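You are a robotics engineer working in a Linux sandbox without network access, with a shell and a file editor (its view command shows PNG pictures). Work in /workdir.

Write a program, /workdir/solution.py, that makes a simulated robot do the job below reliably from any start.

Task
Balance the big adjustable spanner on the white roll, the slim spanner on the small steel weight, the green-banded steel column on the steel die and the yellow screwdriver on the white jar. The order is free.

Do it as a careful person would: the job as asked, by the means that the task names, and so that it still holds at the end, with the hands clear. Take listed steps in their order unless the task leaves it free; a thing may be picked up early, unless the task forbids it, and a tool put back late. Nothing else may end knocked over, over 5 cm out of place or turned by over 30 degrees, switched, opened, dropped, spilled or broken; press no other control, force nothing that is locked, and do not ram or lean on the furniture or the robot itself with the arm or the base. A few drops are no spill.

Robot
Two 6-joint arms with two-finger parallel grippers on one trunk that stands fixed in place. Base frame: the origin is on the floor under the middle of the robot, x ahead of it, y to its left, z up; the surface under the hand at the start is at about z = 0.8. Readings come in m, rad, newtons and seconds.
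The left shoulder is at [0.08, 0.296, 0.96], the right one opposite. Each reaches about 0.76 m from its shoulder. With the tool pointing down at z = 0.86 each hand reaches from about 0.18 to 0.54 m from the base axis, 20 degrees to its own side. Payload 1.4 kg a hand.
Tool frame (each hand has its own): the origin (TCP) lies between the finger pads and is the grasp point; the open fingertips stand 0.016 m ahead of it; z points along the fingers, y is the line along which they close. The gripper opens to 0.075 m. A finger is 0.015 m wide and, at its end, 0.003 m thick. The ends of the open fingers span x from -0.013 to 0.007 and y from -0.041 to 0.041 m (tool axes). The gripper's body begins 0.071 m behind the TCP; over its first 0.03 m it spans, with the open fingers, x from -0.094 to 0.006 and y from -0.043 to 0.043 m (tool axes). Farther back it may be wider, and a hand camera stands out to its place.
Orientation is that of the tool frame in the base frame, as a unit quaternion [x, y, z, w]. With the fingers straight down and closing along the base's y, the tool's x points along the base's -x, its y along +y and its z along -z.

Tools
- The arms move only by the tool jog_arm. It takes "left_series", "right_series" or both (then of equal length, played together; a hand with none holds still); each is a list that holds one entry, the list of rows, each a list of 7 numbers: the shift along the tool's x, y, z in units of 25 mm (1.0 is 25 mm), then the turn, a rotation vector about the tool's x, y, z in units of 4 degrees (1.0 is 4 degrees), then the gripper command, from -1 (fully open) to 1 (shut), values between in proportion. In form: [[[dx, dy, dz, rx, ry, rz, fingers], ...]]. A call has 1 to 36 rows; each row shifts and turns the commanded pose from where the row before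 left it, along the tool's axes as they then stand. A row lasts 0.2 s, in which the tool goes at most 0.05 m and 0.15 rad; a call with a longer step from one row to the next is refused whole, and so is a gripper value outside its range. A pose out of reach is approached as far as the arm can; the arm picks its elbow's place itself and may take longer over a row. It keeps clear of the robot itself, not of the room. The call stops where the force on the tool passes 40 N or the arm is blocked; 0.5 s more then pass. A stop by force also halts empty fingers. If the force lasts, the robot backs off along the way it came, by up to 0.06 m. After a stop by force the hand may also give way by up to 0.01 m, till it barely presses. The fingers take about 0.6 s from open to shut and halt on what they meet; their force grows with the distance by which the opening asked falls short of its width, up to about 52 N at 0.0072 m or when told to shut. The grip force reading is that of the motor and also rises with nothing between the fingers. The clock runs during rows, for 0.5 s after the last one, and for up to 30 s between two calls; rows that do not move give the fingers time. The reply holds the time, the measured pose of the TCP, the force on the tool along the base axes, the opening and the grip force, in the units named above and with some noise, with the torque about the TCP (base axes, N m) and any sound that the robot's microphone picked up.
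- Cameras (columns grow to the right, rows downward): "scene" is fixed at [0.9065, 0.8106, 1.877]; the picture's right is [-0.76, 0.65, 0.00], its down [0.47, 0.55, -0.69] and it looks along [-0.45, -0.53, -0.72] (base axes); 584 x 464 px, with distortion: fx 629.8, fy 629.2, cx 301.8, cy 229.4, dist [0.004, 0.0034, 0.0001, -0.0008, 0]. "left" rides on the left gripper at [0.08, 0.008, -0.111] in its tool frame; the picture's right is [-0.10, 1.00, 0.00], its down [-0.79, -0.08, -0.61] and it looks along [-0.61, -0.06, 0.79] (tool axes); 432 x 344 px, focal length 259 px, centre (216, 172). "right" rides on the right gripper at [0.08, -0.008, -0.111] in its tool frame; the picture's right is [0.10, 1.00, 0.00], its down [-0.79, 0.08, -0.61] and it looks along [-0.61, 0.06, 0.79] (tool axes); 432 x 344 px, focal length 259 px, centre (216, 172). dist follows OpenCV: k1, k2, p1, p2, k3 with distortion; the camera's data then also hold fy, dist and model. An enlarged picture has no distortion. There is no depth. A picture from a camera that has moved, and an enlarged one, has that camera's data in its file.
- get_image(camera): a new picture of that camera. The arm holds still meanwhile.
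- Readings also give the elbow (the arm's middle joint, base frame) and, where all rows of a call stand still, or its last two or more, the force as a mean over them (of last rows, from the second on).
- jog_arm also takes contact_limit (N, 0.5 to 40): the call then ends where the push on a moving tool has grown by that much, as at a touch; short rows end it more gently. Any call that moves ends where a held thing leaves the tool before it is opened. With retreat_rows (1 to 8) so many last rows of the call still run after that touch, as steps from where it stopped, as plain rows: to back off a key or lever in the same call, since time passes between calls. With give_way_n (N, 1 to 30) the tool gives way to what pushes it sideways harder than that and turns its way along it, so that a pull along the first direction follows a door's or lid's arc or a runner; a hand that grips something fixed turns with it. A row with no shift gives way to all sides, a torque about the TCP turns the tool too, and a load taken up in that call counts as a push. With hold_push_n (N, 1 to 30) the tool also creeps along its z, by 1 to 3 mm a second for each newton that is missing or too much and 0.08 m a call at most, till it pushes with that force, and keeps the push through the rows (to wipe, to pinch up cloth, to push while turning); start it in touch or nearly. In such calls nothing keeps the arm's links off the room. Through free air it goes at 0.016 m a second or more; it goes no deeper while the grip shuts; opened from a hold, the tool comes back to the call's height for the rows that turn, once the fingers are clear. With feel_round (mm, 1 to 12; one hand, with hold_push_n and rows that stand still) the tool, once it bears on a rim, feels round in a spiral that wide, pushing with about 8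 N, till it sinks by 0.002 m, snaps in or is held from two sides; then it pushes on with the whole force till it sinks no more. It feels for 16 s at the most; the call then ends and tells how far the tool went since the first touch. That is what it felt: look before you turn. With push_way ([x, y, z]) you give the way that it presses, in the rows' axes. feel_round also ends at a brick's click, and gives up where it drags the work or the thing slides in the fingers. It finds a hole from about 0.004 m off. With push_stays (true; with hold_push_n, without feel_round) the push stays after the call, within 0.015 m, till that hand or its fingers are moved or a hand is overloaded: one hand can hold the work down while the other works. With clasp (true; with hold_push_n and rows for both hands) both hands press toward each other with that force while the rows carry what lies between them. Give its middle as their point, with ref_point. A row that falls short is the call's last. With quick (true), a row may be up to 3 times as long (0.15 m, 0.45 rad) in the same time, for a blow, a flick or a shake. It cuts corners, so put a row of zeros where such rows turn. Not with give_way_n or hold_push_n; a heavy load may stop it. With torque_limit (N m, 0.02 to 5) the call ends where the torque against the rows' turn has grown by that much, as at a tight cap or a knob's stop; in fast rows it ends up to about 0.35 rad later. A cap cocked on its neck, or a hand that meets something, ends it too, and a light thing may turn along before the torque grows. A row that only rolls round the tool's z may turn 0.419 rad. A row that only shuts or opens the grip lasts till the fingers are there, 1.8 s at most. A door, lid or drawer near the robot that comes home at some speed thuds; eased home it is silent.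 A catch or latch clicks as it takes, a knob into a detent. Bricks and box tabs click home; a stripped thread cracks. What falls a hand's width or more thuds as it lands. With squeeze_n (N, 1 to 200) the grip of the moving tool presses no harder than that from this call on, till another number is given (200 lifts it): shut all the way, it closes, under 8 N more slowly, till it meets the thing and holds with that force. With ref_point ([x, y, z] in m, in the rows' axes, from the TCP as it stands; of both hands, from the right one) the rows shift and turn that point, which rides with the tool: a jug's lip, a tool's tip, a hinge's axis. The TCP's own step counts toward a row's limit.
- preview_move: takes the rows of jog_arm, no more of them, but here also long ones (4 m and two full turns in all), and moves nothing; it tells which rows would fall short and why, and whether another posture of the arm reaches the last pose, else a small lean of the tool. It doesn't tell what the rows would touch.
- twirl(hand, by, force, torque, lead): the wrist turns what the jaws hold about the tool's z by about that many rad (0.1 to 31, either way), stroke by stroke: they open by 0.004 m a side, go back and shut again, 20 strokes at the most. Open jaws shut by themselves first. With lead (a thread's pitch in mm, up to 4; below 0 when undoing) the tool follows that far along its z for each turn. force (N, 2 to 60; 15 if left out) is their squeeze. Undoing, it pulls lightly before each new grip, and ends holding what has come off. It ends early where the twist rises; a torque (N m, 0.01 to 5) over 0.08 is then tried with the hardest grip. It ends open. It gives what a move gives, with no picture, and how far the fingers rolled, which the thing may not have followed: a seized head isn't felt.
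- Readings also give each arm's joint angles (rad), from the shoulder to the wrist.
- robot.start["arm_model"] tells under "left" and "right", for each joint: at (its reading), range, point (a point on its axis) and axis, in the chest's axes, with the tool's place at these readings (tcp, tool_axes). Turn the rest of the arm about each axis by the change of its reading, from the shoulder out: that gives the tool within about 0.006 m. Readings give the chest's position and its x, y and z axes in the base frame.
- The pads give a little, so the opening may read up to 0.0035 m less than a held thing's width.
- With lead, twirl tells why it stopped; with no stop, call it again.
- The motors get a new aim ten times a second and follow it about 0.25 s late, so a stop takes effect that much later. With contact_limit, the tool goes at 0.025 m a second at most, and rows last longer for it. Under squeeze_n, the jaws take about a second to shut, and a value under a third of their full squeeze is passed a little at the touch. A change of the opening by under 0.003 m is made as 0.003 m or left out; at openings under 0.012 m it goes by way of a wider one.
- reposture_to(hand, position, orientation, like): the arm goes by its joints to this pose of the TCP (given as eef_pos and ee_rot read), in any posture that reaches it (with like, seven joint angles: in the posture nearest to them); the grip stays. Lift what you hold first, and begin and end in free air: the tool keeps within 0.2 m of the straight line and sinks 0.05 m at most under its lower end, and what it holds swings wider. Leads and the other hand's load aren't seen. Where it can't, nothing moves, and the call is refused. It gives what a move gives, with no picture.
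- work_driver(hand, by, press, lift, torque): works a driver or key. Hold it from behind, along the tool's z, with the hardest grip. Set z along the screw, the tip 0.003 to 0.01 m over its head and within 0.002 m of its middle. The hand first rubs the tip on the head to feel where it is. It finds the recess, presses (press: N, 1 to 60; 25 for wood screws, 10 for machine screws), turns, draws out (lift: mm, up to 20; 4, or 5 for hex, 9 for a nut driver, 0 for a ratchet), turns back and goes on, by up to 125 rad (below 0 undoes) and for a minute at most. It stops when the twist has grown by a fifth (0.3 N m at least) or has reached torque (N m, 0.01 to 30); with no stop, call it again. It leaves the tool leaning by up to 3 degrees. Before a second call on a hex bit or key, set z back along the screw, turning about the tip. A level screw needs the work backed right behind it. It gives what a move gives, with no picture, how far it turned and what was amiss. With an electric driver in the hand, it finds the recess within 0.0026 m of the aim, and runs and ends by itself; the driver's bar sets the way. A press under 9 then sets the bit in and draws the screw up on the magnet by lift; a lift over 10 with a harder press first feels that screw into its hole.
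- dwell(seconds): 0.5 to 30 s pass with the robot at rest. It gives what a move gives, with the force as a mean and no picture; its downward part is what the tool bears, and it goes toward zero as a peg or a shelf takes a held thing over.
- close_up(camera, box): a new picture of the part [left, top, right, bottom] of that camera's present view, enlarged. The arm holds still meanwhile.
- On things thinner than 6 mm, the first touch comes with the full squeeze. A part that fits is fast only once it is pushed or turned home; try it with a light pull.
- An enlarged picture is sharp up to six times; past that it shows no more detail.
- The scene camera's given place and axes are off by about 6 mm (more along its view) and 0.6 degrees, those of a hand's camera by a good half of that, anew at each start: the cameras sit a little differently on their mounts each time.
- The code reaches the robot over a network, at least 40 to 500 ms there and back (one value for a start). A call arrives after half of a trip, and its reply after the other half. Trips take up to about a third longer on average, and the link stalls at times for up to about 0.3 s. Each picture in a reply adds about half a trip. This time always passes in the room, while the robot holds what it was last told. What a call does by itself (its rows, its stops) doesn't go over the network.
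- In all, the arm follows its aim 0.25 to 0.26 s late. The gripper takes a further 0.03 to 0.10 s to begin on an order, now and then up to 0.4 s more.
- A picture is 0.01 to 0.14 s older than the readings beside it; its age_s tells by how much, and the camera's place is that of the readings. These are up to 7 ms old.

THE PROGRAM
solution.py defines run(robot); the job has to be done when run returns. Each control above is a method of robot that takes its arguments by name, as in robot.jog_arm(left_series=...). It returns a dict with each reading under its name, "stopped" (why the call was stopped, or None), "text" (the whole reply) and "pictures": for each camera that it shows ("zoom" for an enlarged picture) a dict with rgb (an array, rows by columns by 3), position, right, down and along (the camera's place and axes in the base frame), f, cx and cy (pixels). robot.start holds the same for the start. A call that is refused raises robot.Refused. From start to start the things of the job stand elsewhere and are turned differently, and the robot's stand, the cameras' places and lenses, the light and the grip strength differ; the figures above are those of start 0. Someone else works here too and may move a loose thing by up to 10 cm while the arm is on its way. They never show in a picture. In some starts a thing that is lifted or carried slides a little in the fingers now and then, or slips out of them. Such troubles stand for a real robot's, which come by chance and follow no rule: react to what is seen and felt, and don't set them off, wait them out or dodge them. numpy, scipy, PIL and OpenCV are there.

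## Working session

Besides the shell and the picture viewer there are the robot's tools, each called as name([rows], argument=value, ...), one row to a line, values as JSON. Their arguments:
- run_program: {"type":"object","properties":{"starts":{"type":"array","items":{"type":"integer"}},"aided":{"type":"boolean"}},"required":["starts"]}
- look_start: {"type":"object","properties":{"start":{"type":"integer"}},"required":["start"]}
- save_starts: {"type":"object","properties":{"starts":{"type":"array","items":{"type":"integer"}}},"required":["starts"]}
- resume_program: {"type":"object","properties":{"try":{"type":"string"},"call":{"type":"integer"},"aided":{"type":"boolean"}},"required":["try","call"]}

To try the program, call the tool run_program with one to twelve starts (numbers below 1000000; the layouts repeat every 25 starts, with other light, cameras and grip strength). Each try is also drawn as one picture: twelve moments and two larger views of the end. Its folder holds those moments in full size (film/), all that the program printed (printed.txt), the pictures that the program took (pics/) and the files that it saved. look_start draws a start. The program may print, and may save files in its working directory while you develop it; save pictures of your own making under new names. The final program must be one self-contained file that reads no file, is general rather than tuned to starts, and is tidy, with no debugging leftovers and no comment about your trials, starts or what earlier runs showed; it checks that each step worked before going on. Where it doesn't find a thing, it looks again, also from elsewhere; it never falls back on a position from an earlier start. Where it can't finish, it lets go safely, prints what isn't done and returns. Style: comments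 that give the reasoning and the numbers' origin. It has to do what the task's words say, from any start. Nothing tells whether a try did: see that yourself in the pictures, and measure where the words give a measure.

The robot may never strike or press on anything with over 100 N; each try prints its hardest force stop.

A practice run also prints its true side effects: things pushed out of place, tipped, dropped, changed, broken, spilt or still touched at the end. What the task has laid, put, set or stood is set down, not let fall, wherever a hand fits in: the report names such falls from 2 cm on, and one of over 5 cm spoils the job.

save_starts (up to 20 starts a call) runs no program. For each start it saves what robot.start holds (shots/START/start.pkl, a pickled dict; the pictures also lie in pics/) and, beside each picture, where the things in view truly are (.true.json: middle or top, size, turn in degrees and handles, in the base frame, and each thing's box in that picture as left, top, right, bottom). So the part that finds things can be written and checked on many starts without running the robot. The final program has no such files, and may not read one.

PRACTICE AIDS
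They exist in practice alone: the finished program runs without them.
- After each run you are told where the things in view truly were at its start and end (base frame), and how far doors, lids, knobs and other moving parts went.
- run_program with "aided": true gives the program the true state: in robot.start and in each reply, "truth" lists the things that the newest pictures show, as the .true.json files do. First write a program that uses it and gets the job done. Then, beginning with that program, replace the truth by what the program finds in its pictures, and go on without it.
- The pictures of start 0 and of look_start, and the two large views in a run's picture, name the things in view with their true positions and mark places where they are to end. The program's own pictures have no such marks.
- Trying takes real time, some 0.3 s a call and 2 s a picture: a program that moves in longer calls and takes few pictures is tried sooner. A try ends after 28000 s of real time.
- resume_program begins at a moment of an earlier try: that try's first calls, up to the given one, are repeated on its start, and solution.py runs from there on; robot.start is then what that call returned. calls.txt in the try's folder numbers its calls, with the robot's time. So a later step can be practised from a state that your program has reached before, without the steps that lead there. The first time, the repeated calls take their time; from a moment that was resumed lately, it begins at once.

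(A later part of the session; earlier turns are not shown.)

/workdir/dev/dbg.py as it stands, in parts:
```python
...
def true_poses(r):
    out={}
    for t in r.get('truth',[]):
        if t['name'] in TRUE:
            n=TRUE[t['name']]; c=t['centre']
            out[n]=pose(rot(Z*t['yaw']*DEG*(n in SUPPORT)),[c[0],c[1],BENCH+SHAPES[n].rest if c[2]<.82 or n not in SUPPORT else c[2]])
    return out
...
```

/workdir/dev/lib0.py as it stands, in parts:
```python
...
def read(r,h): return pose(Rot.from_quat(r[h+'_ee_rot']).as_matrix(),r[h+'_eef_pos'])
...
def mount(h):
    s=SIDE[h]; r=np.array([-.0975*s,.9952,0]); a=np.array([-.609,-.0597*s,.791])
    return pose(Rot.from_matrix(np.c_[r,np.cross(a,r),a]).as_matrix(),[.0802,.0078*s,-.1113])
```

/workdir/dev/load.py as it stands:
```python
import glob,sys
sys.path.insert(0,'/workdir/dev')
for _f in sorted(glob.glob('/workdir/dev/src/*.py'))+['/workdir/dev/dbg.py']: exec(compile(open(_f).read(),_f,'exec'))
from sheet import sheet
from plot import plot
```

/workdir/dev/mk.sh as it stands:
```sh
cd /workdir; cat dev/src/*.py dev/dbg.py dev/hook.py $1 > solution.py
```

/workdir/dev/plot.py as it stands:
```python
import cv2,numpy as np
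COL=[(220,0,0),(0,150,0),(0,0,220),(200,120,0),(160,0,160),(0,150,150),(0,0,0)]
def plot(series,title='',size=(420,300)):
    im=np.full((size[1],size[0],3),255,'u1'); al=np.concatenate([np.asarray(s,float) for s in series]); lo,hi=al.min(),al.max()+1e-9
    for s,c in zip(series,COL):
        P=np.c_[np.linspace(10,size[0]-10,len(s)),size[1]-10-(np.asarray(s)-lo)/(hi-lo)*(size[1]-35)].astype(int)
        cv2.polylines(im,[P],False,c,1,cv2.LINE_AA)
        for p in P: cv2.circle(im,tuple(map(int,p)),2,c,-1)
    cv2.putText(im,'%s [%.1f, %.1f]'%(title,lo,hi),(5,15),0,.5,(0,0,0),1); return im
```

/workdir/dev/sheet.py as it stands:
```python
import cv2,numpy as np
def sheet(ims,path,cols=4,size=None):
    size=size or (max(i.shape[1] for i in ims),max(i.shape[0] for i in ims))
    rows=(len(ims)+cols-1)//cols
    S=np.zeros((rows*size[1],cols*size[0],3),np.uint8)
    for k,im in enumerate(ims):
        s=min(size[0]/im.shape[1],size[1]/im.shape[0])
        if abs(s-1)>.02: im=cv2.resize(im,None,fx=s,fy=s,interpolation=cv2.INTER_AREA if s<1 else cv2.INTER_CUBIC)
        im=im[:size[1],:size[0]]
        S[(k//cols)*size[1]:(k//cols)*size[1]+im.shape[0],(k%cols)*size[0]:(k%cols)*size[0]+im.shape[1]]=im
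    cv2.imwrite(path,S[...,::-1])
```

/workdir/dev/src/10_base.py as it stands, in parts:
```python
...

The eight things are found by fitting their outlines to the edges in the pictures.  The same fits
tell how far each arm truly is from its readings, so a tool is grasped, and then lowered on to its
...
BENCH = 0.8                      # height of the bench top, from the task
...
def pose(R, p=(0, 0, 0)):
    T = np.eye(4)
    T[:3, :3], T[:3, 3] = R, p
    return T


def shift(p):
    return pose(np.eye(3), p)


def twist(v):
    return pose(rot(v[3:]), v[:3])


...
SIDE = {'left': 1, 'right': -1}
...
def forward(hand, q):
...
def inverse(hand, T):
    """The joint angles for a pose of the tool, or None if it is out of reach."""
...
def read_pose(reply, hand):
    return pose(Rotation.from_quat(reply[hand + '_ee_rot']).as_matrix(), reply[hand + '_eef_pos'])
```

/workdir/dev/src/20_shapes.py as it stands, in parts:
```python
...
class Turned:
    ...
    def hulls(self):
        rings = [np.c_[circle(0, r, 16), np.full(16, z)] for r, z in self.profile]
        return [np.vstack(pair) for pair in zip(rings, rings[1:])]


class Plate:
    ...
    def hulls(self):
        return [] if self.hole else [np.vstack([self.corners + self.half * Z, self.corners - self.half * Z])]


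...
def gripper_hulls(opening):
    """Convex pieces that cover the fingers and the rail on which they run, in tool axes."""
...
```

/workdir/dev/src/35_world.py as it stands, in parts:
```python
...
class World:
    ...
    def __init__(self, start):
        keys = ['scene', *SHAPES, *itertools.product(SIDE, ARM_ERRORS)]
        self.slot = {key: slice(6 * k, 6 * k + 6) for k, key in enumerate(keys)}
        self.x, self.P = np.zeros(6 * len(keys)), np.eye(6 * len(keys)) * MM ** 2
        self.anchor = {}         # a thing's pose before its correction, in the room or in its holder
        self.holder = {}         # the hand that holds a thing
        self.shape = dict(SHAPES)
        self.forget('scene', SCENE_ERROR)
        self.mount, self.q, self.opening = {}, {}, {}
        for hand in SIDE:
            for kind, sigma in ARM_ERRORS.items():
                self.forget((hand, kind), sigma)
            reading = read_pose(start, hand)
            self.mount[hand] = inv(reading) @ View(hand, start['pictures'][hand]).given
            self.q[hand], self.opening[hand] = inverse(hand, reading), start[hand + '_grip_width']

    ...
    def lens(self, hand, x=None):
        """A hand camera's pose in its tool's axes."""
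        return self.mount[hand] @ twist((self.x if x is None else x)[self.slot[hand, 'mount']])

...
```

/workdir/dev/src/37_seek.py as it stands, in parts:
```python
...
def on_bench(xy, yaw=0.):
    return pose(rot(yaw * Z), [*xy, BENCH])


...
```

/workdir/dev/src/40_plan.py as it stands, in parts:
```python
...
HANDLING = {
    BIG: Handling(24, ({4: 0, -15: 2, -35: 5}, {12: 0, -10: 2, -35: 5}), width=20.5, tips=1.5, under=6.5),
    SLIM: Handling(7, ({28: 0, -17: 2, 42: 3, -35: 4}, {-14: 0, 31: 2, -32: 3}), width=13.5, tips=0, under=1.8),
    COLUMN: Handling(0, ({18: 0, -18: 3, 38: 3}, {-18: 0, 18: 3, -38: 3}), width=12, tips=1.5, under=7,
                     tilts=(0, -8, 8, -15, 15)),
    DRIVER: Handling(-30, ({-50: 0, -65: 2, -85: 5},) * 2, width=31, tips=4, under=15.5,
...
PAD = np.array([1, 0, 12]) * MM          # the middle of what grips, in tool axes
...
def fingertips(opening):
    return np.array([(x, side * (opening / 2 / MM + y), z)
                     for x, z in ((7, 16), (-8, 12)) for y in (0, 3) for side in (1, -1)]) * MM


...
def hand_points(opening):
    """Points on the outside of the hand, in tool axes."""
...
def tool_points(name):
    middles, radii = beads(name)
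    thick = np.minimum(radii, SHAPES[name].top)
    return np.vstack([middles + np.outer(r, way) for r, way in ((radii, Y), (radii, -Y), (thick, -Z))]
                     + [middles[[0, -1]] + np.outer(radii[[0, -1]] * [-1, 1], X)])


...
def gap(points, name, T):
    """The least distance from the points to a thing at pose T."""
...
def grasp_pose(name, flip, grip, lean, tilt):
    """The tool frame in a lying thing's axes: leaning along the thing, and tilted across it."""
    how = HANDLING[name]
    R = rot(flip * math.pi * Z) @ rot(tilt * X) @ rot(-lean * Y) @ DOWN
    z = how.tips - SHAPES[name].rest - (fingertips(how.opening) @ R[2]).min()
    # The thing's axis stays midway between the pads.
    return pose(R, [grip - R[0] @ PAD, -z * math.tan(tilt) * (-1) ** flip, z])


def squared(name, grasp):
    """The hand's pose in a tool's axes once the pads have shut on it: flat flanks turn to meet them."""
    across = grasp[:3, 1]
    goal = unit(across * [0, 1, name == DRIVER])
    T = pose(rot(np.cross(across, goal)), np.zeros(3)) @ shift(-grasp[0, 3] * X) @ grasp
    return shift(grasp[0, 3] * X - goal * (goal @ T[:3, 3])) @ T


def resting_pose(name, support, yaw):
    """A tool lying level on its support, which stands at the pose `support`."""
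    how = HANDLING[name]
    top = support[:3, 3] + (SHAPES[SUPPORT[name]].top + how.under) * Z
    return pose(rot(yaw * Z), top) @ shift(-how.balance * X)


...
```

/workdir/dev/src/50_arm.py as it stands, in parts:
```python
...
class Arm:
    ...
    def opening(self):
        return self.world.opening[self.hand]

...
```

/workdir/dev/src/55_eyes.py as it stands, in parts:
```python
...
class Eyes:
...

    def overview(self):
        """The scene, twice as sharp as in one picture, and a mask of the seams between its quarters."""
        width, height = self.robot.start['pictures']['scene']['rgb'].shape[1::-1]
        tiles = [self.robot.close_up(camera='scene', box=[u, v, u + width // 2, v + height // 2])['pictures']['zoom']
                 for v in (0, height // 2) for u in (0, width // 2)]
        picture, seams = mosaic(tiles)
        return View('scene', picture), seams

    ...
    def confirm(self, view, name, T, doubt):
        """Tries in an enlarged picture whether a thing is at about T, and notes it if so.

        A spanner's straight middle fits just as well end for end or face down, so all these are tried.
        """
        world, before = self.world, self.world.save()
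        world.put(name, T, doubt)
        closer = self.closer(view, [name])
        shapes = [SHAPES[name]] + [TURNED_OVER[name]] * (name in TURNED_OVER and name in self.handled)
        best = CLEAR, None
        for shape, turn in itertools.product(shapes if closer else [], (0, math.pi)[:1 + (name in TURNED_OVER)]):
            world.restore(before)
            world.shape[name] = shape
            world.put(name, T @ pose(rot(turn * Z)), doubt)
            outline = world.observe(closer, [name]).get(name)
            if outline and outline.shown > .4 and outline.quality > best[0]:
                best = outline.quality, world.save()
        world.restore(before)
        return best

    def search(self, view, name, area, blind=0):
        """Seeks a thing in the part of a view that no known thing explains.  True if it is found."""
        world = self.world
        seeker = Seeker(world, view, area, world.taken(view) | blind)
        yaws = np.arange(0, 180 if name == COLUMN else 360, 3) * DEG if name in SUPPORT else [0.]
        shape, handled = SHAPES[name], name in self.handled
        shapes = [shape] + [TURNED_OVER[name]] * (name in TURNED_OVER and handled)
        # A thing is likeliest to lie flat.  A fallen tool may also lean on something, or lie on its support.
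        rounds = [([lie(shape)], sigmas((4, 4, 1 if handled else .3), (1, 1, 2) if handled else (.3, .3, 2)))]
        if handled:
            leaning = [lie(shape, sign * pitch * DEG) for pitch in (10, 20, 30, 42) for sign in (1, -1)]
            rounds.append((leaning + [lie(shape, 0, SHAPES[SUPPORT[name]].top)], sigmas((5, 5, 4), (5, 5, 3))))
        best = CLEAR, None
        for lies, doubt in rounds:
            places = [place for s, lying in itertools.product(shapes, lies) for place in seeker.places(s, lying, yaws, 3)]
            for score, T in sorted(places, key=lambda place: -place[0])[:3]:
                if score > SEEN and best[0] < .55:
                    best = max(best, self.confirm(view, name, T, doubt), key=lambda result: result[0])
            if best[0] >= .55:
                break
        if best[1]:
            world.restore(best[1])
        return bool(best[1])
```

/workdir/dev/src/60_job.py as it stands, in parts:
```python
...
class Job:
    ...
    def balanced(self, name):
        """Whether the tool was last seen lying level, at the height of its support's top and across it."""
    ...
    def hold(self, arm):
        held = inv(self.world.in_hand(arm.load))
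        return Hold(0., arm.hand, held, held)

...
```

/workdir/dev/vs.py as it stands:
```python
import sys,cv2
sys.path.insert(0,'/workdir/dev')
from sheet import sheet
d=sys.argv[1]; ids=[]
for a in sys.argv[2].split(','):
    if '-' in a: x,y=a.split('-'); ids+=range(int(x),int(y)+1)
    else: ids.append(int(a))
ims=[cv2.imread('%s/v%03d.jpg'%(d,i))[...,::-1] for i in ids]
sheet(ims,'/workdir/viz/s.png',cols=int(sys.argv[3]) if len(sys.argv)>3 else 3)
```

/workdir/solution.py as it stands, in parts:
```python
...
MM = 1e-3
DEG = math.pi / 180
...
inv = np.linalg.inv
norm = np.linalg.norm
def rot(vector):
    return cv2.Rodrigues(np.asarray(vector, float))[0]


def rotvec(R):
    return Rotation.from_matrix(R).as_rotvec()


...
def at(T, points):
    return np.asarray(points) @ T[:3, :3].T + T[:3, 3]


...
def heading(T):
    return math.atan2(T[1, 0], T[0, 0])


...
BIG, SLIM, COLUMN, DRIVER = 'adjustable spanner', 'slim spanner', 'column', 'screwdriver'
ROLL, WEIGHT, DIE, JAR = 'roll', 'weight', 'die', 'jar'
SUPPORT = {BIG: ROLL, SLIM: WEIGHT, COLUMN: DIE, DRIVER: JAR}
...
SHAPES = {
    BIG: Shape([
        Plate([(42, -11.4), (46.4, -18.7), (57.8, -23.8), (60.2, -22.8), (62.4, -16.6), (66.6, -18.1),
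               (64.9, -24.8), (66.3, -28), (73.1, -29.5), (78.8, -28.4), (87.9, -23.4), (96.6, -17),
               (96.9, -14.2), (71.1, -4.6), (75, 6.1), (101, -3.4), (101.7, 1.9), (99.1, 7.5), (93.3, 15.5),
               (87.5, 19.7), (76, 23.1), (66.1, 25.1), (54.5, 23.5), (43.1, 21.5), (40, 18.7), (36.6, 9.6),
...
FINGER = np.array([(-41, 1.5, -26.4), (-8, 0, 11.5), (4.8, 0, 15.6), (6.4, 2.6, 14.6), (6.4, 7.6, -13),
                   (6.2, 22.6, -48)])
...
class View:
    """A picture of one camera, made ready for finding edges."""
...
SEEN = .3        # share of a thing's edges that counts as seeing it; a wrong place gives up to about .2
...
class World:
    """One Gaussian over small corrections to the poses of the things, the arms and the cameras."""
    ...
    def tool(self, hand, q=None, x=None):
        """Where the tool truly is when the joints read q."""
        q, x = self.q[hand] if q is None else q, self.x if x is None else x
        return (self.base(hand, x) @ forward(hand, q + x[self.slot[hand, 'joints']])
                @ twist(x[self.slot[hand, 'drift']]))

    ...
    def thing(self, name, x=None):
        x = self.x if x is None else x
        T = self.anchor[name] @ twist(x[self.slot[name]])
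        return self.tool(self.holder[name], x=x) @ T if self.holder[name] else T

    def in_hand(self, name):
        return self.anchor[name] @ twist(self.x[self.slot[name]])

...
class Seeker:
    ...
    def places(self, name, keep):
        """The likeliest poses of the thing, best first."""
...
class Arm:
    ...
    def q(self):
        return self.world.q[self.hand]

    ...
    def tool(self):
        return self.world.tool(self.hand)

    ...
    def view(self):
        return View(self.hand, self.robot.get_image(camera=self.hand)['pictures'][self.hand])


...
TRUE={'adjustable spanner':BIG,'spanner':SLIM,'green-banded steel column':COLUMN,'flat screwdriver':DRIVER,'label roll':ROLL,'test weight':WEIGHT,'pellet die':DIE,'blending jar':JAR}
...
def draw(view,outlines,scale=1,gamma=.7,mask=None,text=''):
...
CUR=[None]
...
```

```bash
cd /workdir; python - <<'E'
p='dev/src/40_plan.py'; s=open(p).read()
s=s.replace('''    z = how.tips - SHAPES[name].rest - (fingertips(how.opening) @ R[2]).min()
''','''    # Tilted, the lower finger just clears the bench while the hand is open.
    z = max(how.tips - (fingertips(0) @ R[2]).min(), min(how.tips, MM) - (fingertips(how.opening) @ R[2]).min())
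    z -= SHAPES[name].rest
''')
open(p,'w').write(s)
E
cat > dev/hook.py <<'E'
# dev only: logging
LOG=open('log.txt','w'); IMS=[]; TRUTH={}; CALLS=[0]; REC=[]; CUR=[None]
def note(*a): print('[%d]'%CALLS[0],*a,file=LOG,flush=True)
class Spy:
    def __init__(s,r): s.r=r; s.start=r.start; s.Refused=r.Refused
    def __getattr__(s,k):
        f=getattr(s.r,k)
        def g(**kw):
            CALLS[0]+=1; r=f(**kw); s.last=r
            for t in r.get('truth',None) or []:
                if t['name'] in TRUE:
                    n=TRUE[t['name']]; o=TRUTH.get(n)
                    if o and norm(np.subtract(o['centre'],t['centre']))>.004 and not any(a.load==n for a in JOB[0].arms.values()): note('* TRUE',n,o['centre'],o['yaw'],'->',t['centre'],t['yaw'],'tilt',t['tilt'])
                    TRUTH[n]=t
            if r.get('stopped'): note('* STOPPED',r['stopped'][:70],'tcp z %.0f'%max([a.tool[2,3]*1e3*bool(a.load) for a in JOB[0].arms.values()]))
            if 'heard' in r['text']: note('* SOUND',[l for l in r['text'].split('\n') if 'heard' in l])
            return r
        return g
def rel6(T): return np.r_[T[:3,3]*1e3,rotvec(T[:3,:3])/DEG]
def wrap(cls,name):
    def deco(f):
        old=getattr(cls,name); setattr(cls,name,lambda s,*a,**k: f(old,s,*a,**k))
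    return deco
LASTV=[None]
@wrap(World,'observe')
def _(old,s,view,names=None,search=True):
    new=view is not LASTV[0]; LASTV[0]=view
    if new:
        IMS.append(0); st={k:(v.copy() if hasattr(v,'copy') else v) for k,v in s.__dict__.items() if k!='shape'}
        REC.append((len(IMS)-1,st,view.camera,dict(rgb=cv2.imencode('.png',view.rgb)[1],f=view.f,cx=view.centre[0]+.5,cy=view.centre[1]+.5,position=view.given[:3,3],right=view.given[:3,0],down=view.given[:3,1],along=view.given[:3,2]),names,search,dict(TRUTH)))
    o=old(s,view,names,search); q=max([x.quality for x in o.values()]+[0])
    if new or q>IMS[-1]: IMS[-1]=q; cv2.imwrite('v%03d.jpg'%(len(IMS)-1),draw(view,o,text=str(len(IMS)-1))[...,::-1])
    for n,x in o.items(): QS[n]=max(QS.get(n,0),x.quality)
    return o
QS={}
def state(s,arm):
    w=s.world; m=CUR[0]; t=''
    if m is not None and m.name in w.anchor:
        n=m.name; T=w.thing(n); su=SUPPORT[n]
        if su in w.anchor and norm(T[:2,3]-w.thing(su)[:2,3])<.09 and T[2,3]>.83:
            t+='rest '+str(rel6(inv(resting_pose(n,w.thing(su),heading(T)))@T)[:5])
            if n in TRUTH and su in TRUTH:
                a=TRUTH[n]; d=rot(-a['yaw']*DEG*Z)@(np.array(TRUTH[su]['centre'])-a['centre'])*1e3; t+=' true %.1f,%.1f z%.0f t%s'%(d[0]-HANDLING[n].balance*1e3,d[1],a['centre'][2]*1e3,a['tilt'])
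        elif not w.holder[n]: t+='grasp '+str(rel6(inv(T)@arm.tool@inv(m.hold.grasp)))
        if w.holder[n]: t+=' inhand '+str(rel6(m.hold.held@w.in_hand(n)))
    return t
@wrap(Job,'look')
def _(old,s,arm,names,closely=None):
    QS.clear()
    try: return old(s,arm,names,closely)
    finally: note('  v%d'%(len(IMS)-1),state(s,arm),'w%.1f'%(arm.opening*1e3),' '.join('%s %.2f'%(n[:3],v) for n,v in QS.items() if n in names or v<SEEN))
@wrap(Job,'carry_out')
def _(old,s,m):
    CUR[0]=m; g=m.hold.grasp; z=g[:3,2]; fl=int(g[0,0]>0)
    note('* MOVE %s %s f%d g%d l%d t%d %.1f%s'%(m.name[:4],m.hold.hand,fl,round(at(g,PAD)[0]*1e3),round(math.asin(z[0])/DEG*(-1)**fl),round(math.atan2(z[1],-z[2])/DEG),m.cost,'' if m.final else ' RELAY'))
    try: return old(s,m)
    except Trouble as e: note('* TROUBLE',str(e)[:90]); raise
@wrap(Job,'release')
def _(old,s,arm):
    note('* REL',state(s,arm),'lag',(arm.reading-arm.command)[:3,3]*1e3); return old(s,arm)
def moved(old,s,T,*a,**k):
    c=CALLS[0]; r=old(s,T,*a,**k); note('    %s n=%d err'%(old.__name__,CALLS[0]-c),(s.tool[:3,3]-T[:3,3])*1e3,'lag',(s.reading[:3,3]-s.command[:3,3])*1e3); return r
wrap(Arm,'descend')(moved); wrap(Arm,'touch')(moved)
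@wrap(Eyes,'confirm')
def _(old,s,view,name,T,doubt):
    QS.clear(); r=old(s,view,name,T,doubt); e=''
    if name in TRUTH: e='off %.0f'%(norm(T[:2,3]-TRUTH[name]['centre'][:2])*1e3)
    note('  confirm' if r[1] else '* confirm',view.camera,name[:4],'v%d'%(len(IMS)-1),'%.2f'%QS.get(name,0),'OK' if r[1] else 'no',T[:3,3]*1e3,e); return r
@wrap(Job,'scan')
def _(old,s,name): note('* SCAN',name); return old(s,name)
@wrap(Job,'inspect')
def _(old,s):
    QS.clear(); r=old(s); note('  inspect',' '.join('%s %.2f%s'%(n[:3],QS.get(n,0),'B'*(n in SUPPORT and s.balanced(n))) for n in SHAPES)); return r
JOB=[None]
@wrap(Job,'run')
def _(old,s): JOB[0]=s; return old(s)
_run=run
def run(robot):
    import traceback
    try: _run(Spy(robot))
    except Exception: note(traceback.format_exc()); print(traceback.format_exc()[-400:])
    pickle.dump(REC,open('rec.pkl','wb'))
E
cat > dev/t11.py <<'E'
exec(open('/workdir/dev/load.py').read())
def rel6(T): return np.r_[T[:3,3]*1e3,rotvec(T[:3,:3])/DEG]
def getw(r):
    w=World.__new__(World); import copy; w.__dict__=copy.deepcopy(r[1]); w.shape=dict(SHAPES); return w
def getv(r):
    p=dict(r[3])
    if p['rgb'].ndim<3: p['rgb']=cv2.imdecode(p['rgb'],1)
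    return View(r[2],p)
E
sh dev/mk.sh; python -c "import ast;ast.parse(open('solution.py').read())"; df -h . | tail -1; du -sh runs
```

```text
/dev/vda        252G  2.2G   79G   3% /
649M	runs
```

run_program(starts=[2,14], aided=true)

```text
start 2: the program ran to its end; ended at 12 s after 10 calls; force stops 0; side effects: none; picture: runs/013_start2/film.png
truly, at the start (base frame, m): adjustable spanner middle [0.402, -0.062, 0.808], turned 85.0 degrees; label roll middle [0.374, -0.273, 0.82], turned 75.0 degrees; spanner middle [0.437, 0.282, 0.804], turned 51.0 degrees; test weight middle [0.509, 0.167, 0.823], turned 122.0 degrees; green-banded steel column middle [0.562, -0.037, 0.807], turned -98.0 degrees; pellet die middle [0.486, -0.039, 0.833], turned 156.0 degrees; flat screwdriver middle [0.599, 0.226, 0.815], turned 81.0 degrees; blending jar middle [0.442, 0.502, 0.842], turned 62.0 degrees; columns drawer middle [0.5, 0.15, 0.622], slid to 0.0 (shut 0.0, open 0.38)
truly, at the end (base frame, m): adjustable spanner middle [0.402, -0.062, 0.808], turned 85.0 degrees; label roll middle [0.374, -0.273, 0.82], turned 75.0 degrees; spanner middle [0.437, 0.282, 0.804], turned 51.0 degrees; test weight middle [0.509, 0.167, 0.823], turned 122.0 degrees; green-banded steel column middle [0.562, -0.037, 0.807], turned -98.0 degrees; pellet die middle [0.486, -0.039, 0.833], turned 156.0 degrees; flat screwdriver middle [0.599, 0.226, 0.815], turned 81.0 degrees; blending jar middle [0.442, 0.502, 0.842], turned 62.0 degrees
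truly, parts that move: columns drawer slides from 0 (shut) to 380 (open) mm: 0 at the start, 0 to 0 on the way, 0 at the end
^^^^^^^^^^^^^^^^^^^^^
  File "solution.py", line 1422, in find
    if name in self.world.anchor or self.eyes.search(view, name, area, blind):
                                    ~~~~~~~~~~~~~~~~^^^^^^^^^^^^^^^^^^^^^^^^^
  File "solution.py", line 1335, in search
    shapes = [shape] + [TURNED_OVER[name]] * (name in TURNED_OVER and handled)
                        ~~~~~~~~~~~^^^^^^
KeyError: 'jar'

start 14: the program ran to its end; ended at 10 s after 10 calls; force stops 0; side effects: none; picture: runs/013_start14/film.png
truly, at the start (base frame, m): adjustable spanner middle [0.414, -0.099, 0.808], turned -87.0 degrees; label roll middle [0.446, -0.414, 0.82], turned 173.0 degrees; spanner middle [0.512, 0.058, 0.804], turned -85.0 degrees; test weight middle [0.641, 0.096, 0.823], turned -41.0 degrees; green-banded steel column middle [0.626, -0.177, 0.807], turned 177.0 degrees; pellet die middle [0.488, -0.098, 0.833], turned -94.0 degrees; flat screwdriver middle [0.561, 0.223, 0.815], turned -154.0 degrees; blending jar middle [0.401, 0.417, 0.842], turned -156.0 degrees
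truly, at the end (base frame, m): adjustable spanner middle [0.414, -0.099, 0.808], turned -87.0 degrees; label roll middle [0.446, -0.414, 0.82], turned 173.0 degrees; spanner middle [0.512, 0.058, 0.804], turned -85.0 degrees; test weight middle [0.641, 0.096, 0.823], turned -41.0 degrees; green-banded steel column middle [0.626, -0.177, 0.807], turned 177.0 degrees; pellet die middle [0.488, -0.098, 0.833], turned -94.0 degrees; flat screwdriver middle [0.561, 0.223, 0.815], turned -154.0 degrees; blending jar middle [0.401, 0.417, 0.842], turned -156.0 degrees
^^^^^^^^^^^^^^^^^^^^^
  File "solution.py", line 1422, in find
    if name in self.world.anchor or self.eyes.search(view, name, area, blind):
                                    ~~~~~~~~~~~~~~~~^^^^^^^^^^^^^^^^^^^^^^^^^
  File "solution.py", line 1335, in search
    shapes = [shape] + [TURNED_OVER[name]] * (name in TURNED_OVER and handled)
                        ~~~~~~~~~~~^^^^^^
KeyError: 'jar'
```

```bash
cd /workdir; python - <<'E'
p='dev/src/55_eyes.py'; s=open(p).read()
s=s.replace('''        shapes = [SHAPES[name]] + [TURNED_OVER[name]] * (name in TURNED_OVER and name in self.handled)
''','')
s=s.replace("itertools.product(shapes if closer else [],","itertools.product(self.shapes(name) if closer else [],")
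s=s.replace('''        shapes = [shape] + [TURNED_OVER[name]] * (name in TURNED_OVER and handled)
''','')
s=s.replace("places = [place for s, lying in itertools.product(shapes, lies) for place in seeker.places(s, lying, yaws, 3)]","""places = [place for face, lying in itertools.product(self.shapes(name), lies)
                      for place in seeker.places(face, lying, yaws, 3)]""")
s=s.replace('''    def overview(self):''','''    def shapes(self, name):
        return [SHAPES[name], TURNED_OVER[name]] if name in TURNED_OVER and name in self.handled else [SHAPES[name]]

    def overview(self):''')
open(p,'w').write(s)
E
sh dev/mk.sh; python -m pyflakes solution.py 2>&1 | head -3
```

```text
python3.13: No module named pyflakes
```

run_program(starts=[14], aided=true)

```text
start 14: the program ran to its end; ended at 28 s after 22 calls; force stops 0; side effects: none; picture: runs/014_start14/film.png
truly, at the start (base frame, m): adjustable spanner middle [0.414, -0.099, 0.808], turned -87.0 degrees; label roll middle [0.446, -0.414, 0.82], turned 173.0 degrees; spanner middle [0.512, 0.058, 0.804], turned -85.0 degrees; test weight middle [0.641, 0.096, 0.823], turned -41.0 degrees; green-banded steel column middle [0.626, -0.177, 0.807], turned 177.0 degrees; pellet die middle [0.488, -0.098, 0.833], turned -94.0 degrees; flat screwdriver middle [0.561, 0.223, 0.815], turned -154.0 degrees; blending jar middle [0.401, 0.417, 0.842], turned -156.0 degrees
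truly, at the end (base frame, m): adjustable spanner middle [0.414, -0.099, 0.808], turned -87.0 degrees; label roll middle [0.446, -0.414, 0.82], turned 173.0 degrees; spanner middle [0.512, 0.058, 0.804], turned -85.0 degrees; test weight middle [0.641, 0.096, 0.823], turned -41.0 degrees; green-banded steel column middle [0.626, -0.177, 0.807], turned 177.0 degrees; pellet die middle [0.488, -0.098, 0.833], turned -94.0 degrees; flat screwdriver middle [0.561, 0.223, 0.815], turned -154.0 degrees; blending jar middle [0.401, 0.417, 0.842], turned -156.0 degrees
^^^^^^^^^^^^^^^^^
  File "solution.py", line 1725, in <genexpr>
    QS.clear(); r=old(s); note('  inspect',' '.join('%s %.2f%s'%(n[:3],QS.get(n,0),'B'*(n in SUPPORT and s.balanced(n))) for n in SHAPES)); return r
                                                                                   ~~~^^~~~~~~~~~~~~~~~~~~~~~~~~~~~~~~~
TypeError: can't multiply sequence by non-int of type 'numpy.bool'
```

```bash
cd /workdir; sed -i "s/'B'\*(n in SUPPORT and s.balanced(n))/'B'*bool(n in SUPPORT and s.balanced(n))/" dev/hook.py; cat > dev/mock.py <<'E'
# crude stand-in for the robot, to exercise the program's logic: python dev/mock.py layout seed p_slip p_move [hide]
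import sys,os,json
exec(open('/workdir/dev/load.py').read())
layout,seed=int(sys.argv[1]),int(sys.argv[2]); PS,PM=float(sys.argv[3]),float(sys.argv[4]); HIDE=[n for n in SHAPES if n[:3] in sys.argv[5:]]
rng=np.random.default_rng(seed); NAMEOF={v:k for k,v in TRUE.items()}
COL={BIG:(200,200,200),SLIM:(190,190,195),COLUMN:(60,170,90),DRIVER:(220,190,70),ROLL:(235,235,230),WEIGHT:(150,150,155),DIE:(160,160,165),JAR:(200,70,65)}
class Mock:
    class Refused(Exception): pass
    def __init__(s):
        st=pickle.load(open(f'/workdir/shots/{layout}/start.pkl','rb')); s.T={}
        for f in glob.glob(f'/workdir/shots/{layout}/pics/*.true.json'):
            d=json.load(open(f)); s.T.update(true_poses({'truth':d if isinstance(d,list) else d['things']}))
        assert len(s.T)==8
        s.shape=dict(SHAPES); s.w=w=World(st); w.x=np.linalg.cholesky(w.P)@rng.standard_normal(len(w.x))*.8
        for h in SIDE: w.x[w.slot[h,'drift']]=0
        s.cmd={h:read_pose(st,h) for h in SIDE}; s.held={h:None for h in SIDE}; s.scene={k:v for k,v in st['pictures']['scene'].items() if k not in('dist','fy')}
        s.given=View('scene',s.scene).given; s.movable=[n for n in SHAPES if rng.random()<PM]; s.tex=cv2.GaussianBlur(rng.normal(70,150,(1000,1300)).astype('f4'),(0,0),12)
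        s.start=s.reply({c:s.picture(c) for c in('scene','left','right')})
    def reply(s,pics={},stopped=None):
        r=dict(stopped=stopped,text='',pictures=pics,truth=[dict(name=NAMEOF[n],centre=T[:3,3].round(3).tolist(),yaw=round(heading(T)/DEG),tilt=round(math.acos(min(1,T[2,2]))/DEG)) for n,T in s.T.items()])
        for h in SIDE:
            T=forward(h,s.w.q[h]); r[h+'_eef_pos']=T[:3,3]; r[h+'_ee_rot']=Rotation.from_matrix(T[:3,:3]).as_quat(); r[h+'_grip_width']=s.w.opening[h]
        return r
    def picture(s,c,box=None):
        w=s.w
        if c=='scene': G=s.given; f,cx,cy,W,H=s.scene['f'],s.scene['cx'],s.scene['cy'],584,464; C=G@twist(w.x[w.slot['scene']])
        else: G=forward(c,w.q[c])@w.mount[c]; f,cx,cy,W,H=259,216,172,432,344; C=w.tool(c)@w.lens(c)
        if box: k=W/(box[2]-box[0]); f,cx,cy=f*k,(cx-box[0])*k,(cy-box[1])*k
        im=np.repeat(s.tex[:H,:W,None],3,2).clip(0,255).astype('u1'); px=lambda P:np.round((np.array([cx,cy])-.5+f*P[:,:2]/np.maximum(P[:,2:],.005)).clip(-2e4,2e4)*16).astype('i4')
        held=[v[0] for v in s.held.values() if v]
        for n in sorted(s.T,key=lambda n:(n in held,s.T[n][2,3]>.83,n not in SUPPORT)):
            T=inv(C)@s.T[n]
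            if T[2,3]<.03 or (c=='scene' and n in HIDE): continue
            for part in s.shape[n].parts:
                inner=getattr(part,'part',part)
                if type(inner) in(Plate,Bar):
                    P=inner.corners if inner is part else at(part.T,inner.corners)
                    for z in np.linspace(-1,1,9)*(inner.half-inner.bevel/2)*(not inner.hole): cv2.fillPoly(im,[px(at(T,(P+(z+inner.half*inner.hole)*Z)*MM))],(70,70,70) if inner.hole else COL[n],cv2.LINE_AA,4)
                else:
                    for j,hl in enumerate(part.hulls()): cv2.fillConvexPoly(im,cv2.convexHull(px(at(T,hl*MM))),tuple(int(v*(1 if n==DRIVER else .6+.4*(j%2==(n==JAR)))) for v in COL[n]),cv2.LINE_AA,4)
        if c!='scene':
            for sg in(1,-1):
                P=np.vstack([FINGER,[(-41,24,-48),(-41,1.5,-60)]])*MM+w.opening[c]/2*Y; cv2.fillPoly(im,[px(at(inv(w.lens(c)),P*[1,sg,1]))],(20,20,20),cv2.LINE_AA,4)
            cv2.fillConvexPoly(im,cv2.convexHull(px(at(inv(w.lens(c)),gripper_hulls(0)[-1]))),(20,20,20),8,4)
        return dict(rgb=(im+rng.normal(0,2,im.shape)).clip(0,255).astype('u1'),f=f,cx=cx,cy=cy,position=G[:3,3],right=G[:3,0],down=G[:3,1],along=G[:3,2])
    def get_image(s,camera): return s.reply({camera:s.picture(camera)})
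    def close_up(s,camera,box): return s.reply({'zoom':s.picture(camera,box)})
    def scatter(s,n,r,turn):
        for k in range(500):
            T=on_bench(s.T[n][:2,3]+rng.uniform(-r,r,2)*(1+k/100),heading(s.T[n])+turn*rng.normal())@lie(SHAPES[n]); P=at(T,tool_points(n) if n in SUPPORT else SHAPES[n].points)
            if P[:,0].min()>.28 and T[0,3]<.62 and all(gap(P,m,s.T[m])>.008 for m in s.T if m!=n): s.T[n]=T; return
    def low(s,h):
        T=s.w.tool(h); z=at(T,fingertips(s.w.opening[h]))[:,2].min()-BENCH
        if s.held[h]:
            n,G=s.held[h]; P=T@G; z=min(z,P[2,3]-BENCH-SHAPES[n].rest+MM); R=resting_pose(n,s.T[SUPPORT[n]],heading(P))
            if norm(R[:2,3]-P[:2,3])<.015: z=min(z,P[2,3]-R[2,3])
        return z
    def jog_arm(s,**k):
        (key,(rows,)),=k.items(); h=key.split('_')[0]; w=s.w; assert 1<=len(rows)<=36
        for r in rows:
            if norm(r[:3])*.025>.05 or norm(r[3:6])*4*DEG>.15 or abs(r[6])>1: raise s.Refused('row too long')
        for r in rows:
            s.cmd[h]=s.cmd[h]@pose(rot(np.array(r[3:6])*4*DEG),np.array(r[:3])*.025); q=inverse(h,s.cmd[h])
            if q is not None:
                old,z0=w.q[h],s.low(h); band=np.array([.25,.5,.5,.2,.2,.2])*DEG; w.q[h]=np.clip(old,q-band,q+band)
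                if s.low(h)<min(z0,0): w.q[h]=old
            T=w.tool(h); want=(1-r[6])/2*.075
            if s.held[h]:
                n,G=s.held[h]; s.T[n]=T@G
                if want>w.opening[h]:
                    s.held[h]=None; R=resting_pose(n,s.T[SUPPORT[n]],heading(s.T[n])); d=s.T[n][:3,3]-R[:3,3]
                    if norm(d[:2])<(.005 if n==COLUMN else .01) and d[2]<.008: s.T[n]=shift(d*[1,1,0])@R
                    elif s.T[n][2,3]<.83: s.T[n]=on_bench(s.T[n][:2,3],heading(s.T[n]))@lie(SHAPES[n])
                    else: print('FELL',n,d*1e3); s.scatter(n,.05,.5)
                elif norm(r[:3])>.5 and rng.random()<PS/12:
                    if rng.random()<.5: print('SLIDE',n); s.held[h]=n,shift(PAD)@twist(np.array([rng.normal(0,.006),0,.001,0,rng.normal(0,.08),0]))@shift(-PAD)@G
                    else:
                        print('SLIP',n); s.held[h]=None; w.opening[h]=0; s.scatter(n,.04,.5); s.cmd[h]=forward(h,w.q[h])
                        if n in TURNED_OVER and rng.random()<.5: s.shape[n]=TURNED_OVER[n]
                        return s.reply(stopped='the held thing left the tool')
            if not s.held[h]:
                for n in SUPPORT:
                    G=inv(s.T[n])@T; p=at(G,PAD)
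                    if want<HANDLING[n].width<w.opening[h] and abs(p[0])<.1 and abs(G[1,3])<w.opening[h]/2 and p[2]<.008: s.held[h]=n,inv(squared(n,G)); w.opening[h]=HANDLING[n].width
                if not s.held[h]: w.opening[h]=want
            for n in list(s.movable):
                if norm(s.T[n][:3,3]-T[:3,3])<.11 and s.T[n][2,3]<.82 and not(s.held[h] and s.held[h][0]==n) and not any(v==n and s.T[u][2,3]>.83 and norm(s.T[u][:2,3]-s.T[n][:2,3])<.035 for u,v in SUPPORT.items()): s.movable.remove(n); print('MOVED',n); s.scatter(n,.07,.2)
            P=at(T,hand_points(w.opening[h])); hold=s.held[h] and s.held[h][0]
            for n in SHAPES:
                if n not in SUPPORT and gap(P,n,s.T[n])<-.003 and SUPPORT.get(hold)!=n and norm(r[:3])>.5: print('HIT',n)
        return s.reply()
d='/tmp/mock/%d_%d'%(layout,seed); os.makedirs(d,exist_ok=True); os.chdir(d)
exec(open('/workdir/dev/hook.py').read())
t=time.time(); M=Mock(); run(M)
print(layout,seed,'%.0fs'%(time.time()-t),CALLS,{n[:3]:(s_:=norm((M.T[n]-resting_pose(n,M.T[SUPPORT[n]],heading(M.T[n])))[:3,3]))<.01 and round(float(s_)*1e3,1) for n in SUPPORT})
E
export OMP_NUM_THREADS=1; (python dev/mock.py 14 0 0 0 > /tmp/a.txt 2>&1 &  python dev/mock.py 2 1 .4 .4 wei > /tmp/b.txt 2>&1; wait); tail -15 /tmp/a.txt /tmp/b.txt
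```

```text
tail: option used in invalid context -- 1
```

```bash
cd /workdir; tail -n 15 /tmp/a.txt; tail -n 15 /tmp/b.txt; grep '\*' /tmp/mock/2_1/log.txt | cut -c1-150 | head -50
```

```text
All four tools were seen balanced on their supports, with the hands clear.
14 0 60s [307] {'adj': 0.7, 'sli': 1.2, 'col': 1.9, 'scr': 1.6}
adjustable spanner: the adjustable spanner is not seen where it was
adjustable spanner: the adjustable spanner is not seen where it was
adjustable spanner: the adjustable spanner is not seen where it was
slim spanner: the left hand is held up on its way down
slim spanner: the left hand is held up on its way down
slim spanner: the fingers shut to 0 mm at the slim spanner
slim spanner: the fingers shut to 0 mm at the slim spanner
slim spanner: the fingers shut to 0 mm at the slim spanner
slim spanner: the fingers shut to 0 mm at the slim spanner
slim spanner: the fingers shut to 0 mm at the slim spanner
MOVED column
column: the column is not seen where it was
Not done: the adjustable spanner is not balanced on the roll.
Not done: the slim spanner is not balanced on the weight.
2 1 300s [885] {'adj': np.False_, 'sli': np.False_, 'col': 1.5, 'scr': 0.5}
[19] * confirm scene adju v13 0.41 no [410.  -87.5 807.5] off 27
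[23] * confirm scene slim v17 0.41 no [442.5 272.5 803.7] off 11
[23] * SCAN slim spanner
[34] * MOVE adju right f0 g4 l15 t0 0.6
[42] * TRUE die [0.486, -0.039, 0.8] 0 -> [0.448, -0.057, 0.8] 8 tilt 0
[47] * TROUBLE the die is not seen where it was
[54] * confirm scene weig v30 0.04 no [515.9 158.8 799.7] off 11
[54] * SCAN weight
[58] * MOVE adju right f1 g-35 l-10 t0 7.3
[91] * TRUE roll [0.374, -0.273, 0.8] 0 -> [0.384, -0.25, 0.8] 15 tilt 0
[175] * TROUBLE the adjustable spanner does not come to rest over the roll
[177] * STOPPED the held thing left the tool tcp z 900
[184] * confirm scene adju v64 0.06 no [358.5 -93.5 854.1] off 20
[189] * confirm scene weig v69 0.05 no [515.6 159.  799.8] off 10
[189] * SCAN weight
[193] * MOVE adju right f1 g12 l0 t0 0.7
[228] * STOPPED the held thing left the tool tcp z 849
[228] * TROUBLE the held thing left the tool
[235] * confirm scene adju v83 0.07 no [362.8 -83.2 893.3] off 28
[240] * confirm scene weig v88 0.05 no [515.7 159.8 799.6] off 10
[240] * SCAN weight
[244] * MOVE adju right f1 g12 l15 t0 0.5
[247] * TROUBLE the adjustable spanner is not seen where it was
[253] * confirm scene weig v94 0.04 no [515.9 159.8 799.7] off 10
[253] * SCAN weight
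[257] * MOVE adju right f1 g12 l15 t0 0.6
[260] * TROUBLE the adjustable spanner is not seen where it was
[266] * confirm scene weig v100 0.05 no [515.8 160.  799.8] off 10
[266] * SCAN weight
[270] * MOVE adju right f1 g12 l15 t0 0.6
[273] * TROUBLE the adjustable spanner is not seen where it was
[279] * confirm scene weig v106 0.04 no [515.7 160.  799.8] off 10
[279] * SCAN weight
[283] * MOVE adju right f1 g12 l15 t0 0.6
[286] * TROUBLE the adjustable spanner is not seen where it was
[292] * confirm scene weig v112 0.05 no [515.9 159.8 799.9] off 10
[292] * SCAN weight
[296] * MOVE scre left f1 g-50 l5 t-10 0.8
[358] * REL rest [-0.   0.1  2.4 -0.3  0.6] true -0.1,0.8 z901 t1 inhand [-0.1 -0.1  0.3  0.7 -0.5 -0. ] lag [1.5 1.7 4.9]
[370] * confirm scene weig v136 0.04 no [515.9 159.8 799.8] off 10
[370] * SCAN weight
[374] * MOVE slim left f0 g28 l0 t0 0.0
[434] * TROUBLE the left hand is held up on its way down
[454] * REL  inhand [-0.4  0.4  4.3  0.1  2.  -0.1] lag [4.1 0.7 5.3]
[464] * confirm scene weig v155 0.04 no [516.  158.4 799.6] off 11
[464] * SCAN weight
[468] * MOVE slim left f0 g28 l5 t0 0.2
[533] * TROUBLE the left hand is held up on its way down
[553] * REL  inhand [-0.7  0.4  4.1  0.1  1.6 -0.1] lag [4.3 0.3 5. ]
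[563] * confirm scene weig v174 0.05 no [516.8 158.2 799.3] off 12
```

```bash
cd /workdir; grep -A32 "^\[58\] \* MOVE" /tmp/mock/2_1/log.txt | cut -c1-170; python dev/vs.py /tmp/mock/2_1 13,17,34,36,42,44,48,50,52
```

```text
[58] * MOVE adju right f1 g-35 l-10 t0 7.3
[61]   v34 grasp [ -0.5  -1.2 148.7  -1.1  -9.9   0.1] w38.5 adj 0.57
[64]   v36 grasp [  0.9  -4.5  82.5  -0.8 -10.4   0.3] w38.5 adj 0.57
[69]     descend n=4 err [-0.   0.1  1.1] lag [3.6 0.2 5.5]
[71]   v38 grasp [-4.5 -1.2 34.2 -0.4 -0.7 -0.1] w38.5 adj 0.58
[76]     descend n=5 err [-0.1  0.3  0.3] lag [4.  0.4 5.4]
[78]   v40 grasp [ 2.5 -0.3  9.3 -0.6 -0.6 -0.1] w38.5 adj 0.55
[86]     touch n=8 err [-0.1  0.5 -1. ] lag [2.7 3.2 5.2]
[89]   v42  inhand [-0.5  0.3  2.6 -0.  -2.5  0.5] w20.5 adj 0.74
[91] * TRUE roll [0.374, -0.273, 0.8] 0 -> [0.384, -0.25, 0.8] 15 tilt 0
[94]   v44 rest [31.9  3.7 38.1 -0.1 -0.1] true -32.7,-2.9 z880 t3 inhand [-0.6  0.4  3.1 -0.  -2.8  0.5] w20.5 adj 0.66 rol 0.82
[100]     descend n=5 err [0.1 0.1 0.1] lag [ 3.3 -1.1  4.5]
[102]   v46 rest [ 0.1 -0.4 16.5  0.6  0.6] true -0.8,2.2 z858 t4 inhand [-0.6  0.4  2.8 -0.  -2.6  0.6] w20.5 adj 0.68 rol 0.84
[106]     descend n=4 err [-0.1  0.2  0.1] lag [ 3.3 -0.4  4.8]
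[108]   v48 rest [-0.3 -0.2  5.8  0.6  0.6] true -0.3,1.4 z847 t3 inhand [-0.5  0.4  2.7 -0.  -2.6  0.6] w20.5 adj 0.68 rol 0.82
[116]     touch n=8 err [-0.2  0.3  8.5] lag [ 3.2 -0.2  4.7]
[118]   v50 rest [-0.1 -0.3  5.7  0.6  0.6] true -0.3,1.4 z847 t3 inhand [-0.5  0.4  2.7 -0.  -2.6  0.6] w20.5 adj 0.69 rol 0.79
[123]     descend n=4 err [0.1 0.5 0.3] lag [2.  0.5 2.3]
[125]   v52 rest [-0.3 -0.1  6.5  0.3  0.3] true -0.3,1.4 z848 t3 inhand [-0.6  0.4  2.6 -0.  -2.5  0.6] w20.5 adj 0.68 rol 0.83
[134]     touch n=9 err [-0.2  0.3  8.1] lag [2.  0.8 2.4]
[136]   v54 rest [-0.2 -0.3  5.5  0.3  0.3] true -0.3,1.4 z847 t3 inhand [-0.6  0.4  2.6  0.  -2.5  0.6] w20.5 adj 0.69 rol 0.81
[141]     descend n=4 err [0.1 0.4 0.5] lag [1.6 1.7 2.3]
[143]   v56 rest [-0.4 -0.1  6.9  0.3  0.3] true -0.3,1.4 z849 t3 inhand [-0.6  0.4  2.6  0.  -2.5  0.6] w20.5 adj 0.69 rol 0.83
[153]     touch n=10 err [-0.2  0.2  7.6] lag [1.6 2.2 2.7]
[155]   v58 rest [-0.1 -0.2  5.   0.4  0.3] true -0.3,1.4 z847 t3 inhand [-0.5  0.4  2.6  0.  -2.5  0.6] w20.5 adj 0.69 rol 0.81
[160]     descend n=4 err [0.2 0.1 0.5] lag [1.4 2.3 2.3]
[162]   v60 rest [-0.2  0.2  6.8  0.3  0.2] true -0.3,1.4 z848 t3 inhand [-0.6  0.4  2.6  0.  -2.5  0.6] w20.5 adj 0.71 rol 0.83
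[172]     touch n=10 err [0.1 0.  7.6] lag [1.8 2.3 2.9]
[174]   v62 rest [-0.1  0.1  5.1  0.4  0.2] true -0.3,1.4 z847 t3 inhand [-0.5  0.4  2.7  0.  -2.6  0.6] w20.5 adj 0.70 rol 0.80
[175] * TROUBLE the adjustable spanner does not come to rest over the roll
[177] * STOPPED the held thing left the tool tcp z 900
[184] * confirm scene adju v64 0.06 no [358.5 -93.5 854.1] off 20
[185]   confirm scene adju v65 0.51 OK [370.  -80.  807.5] off 13
```

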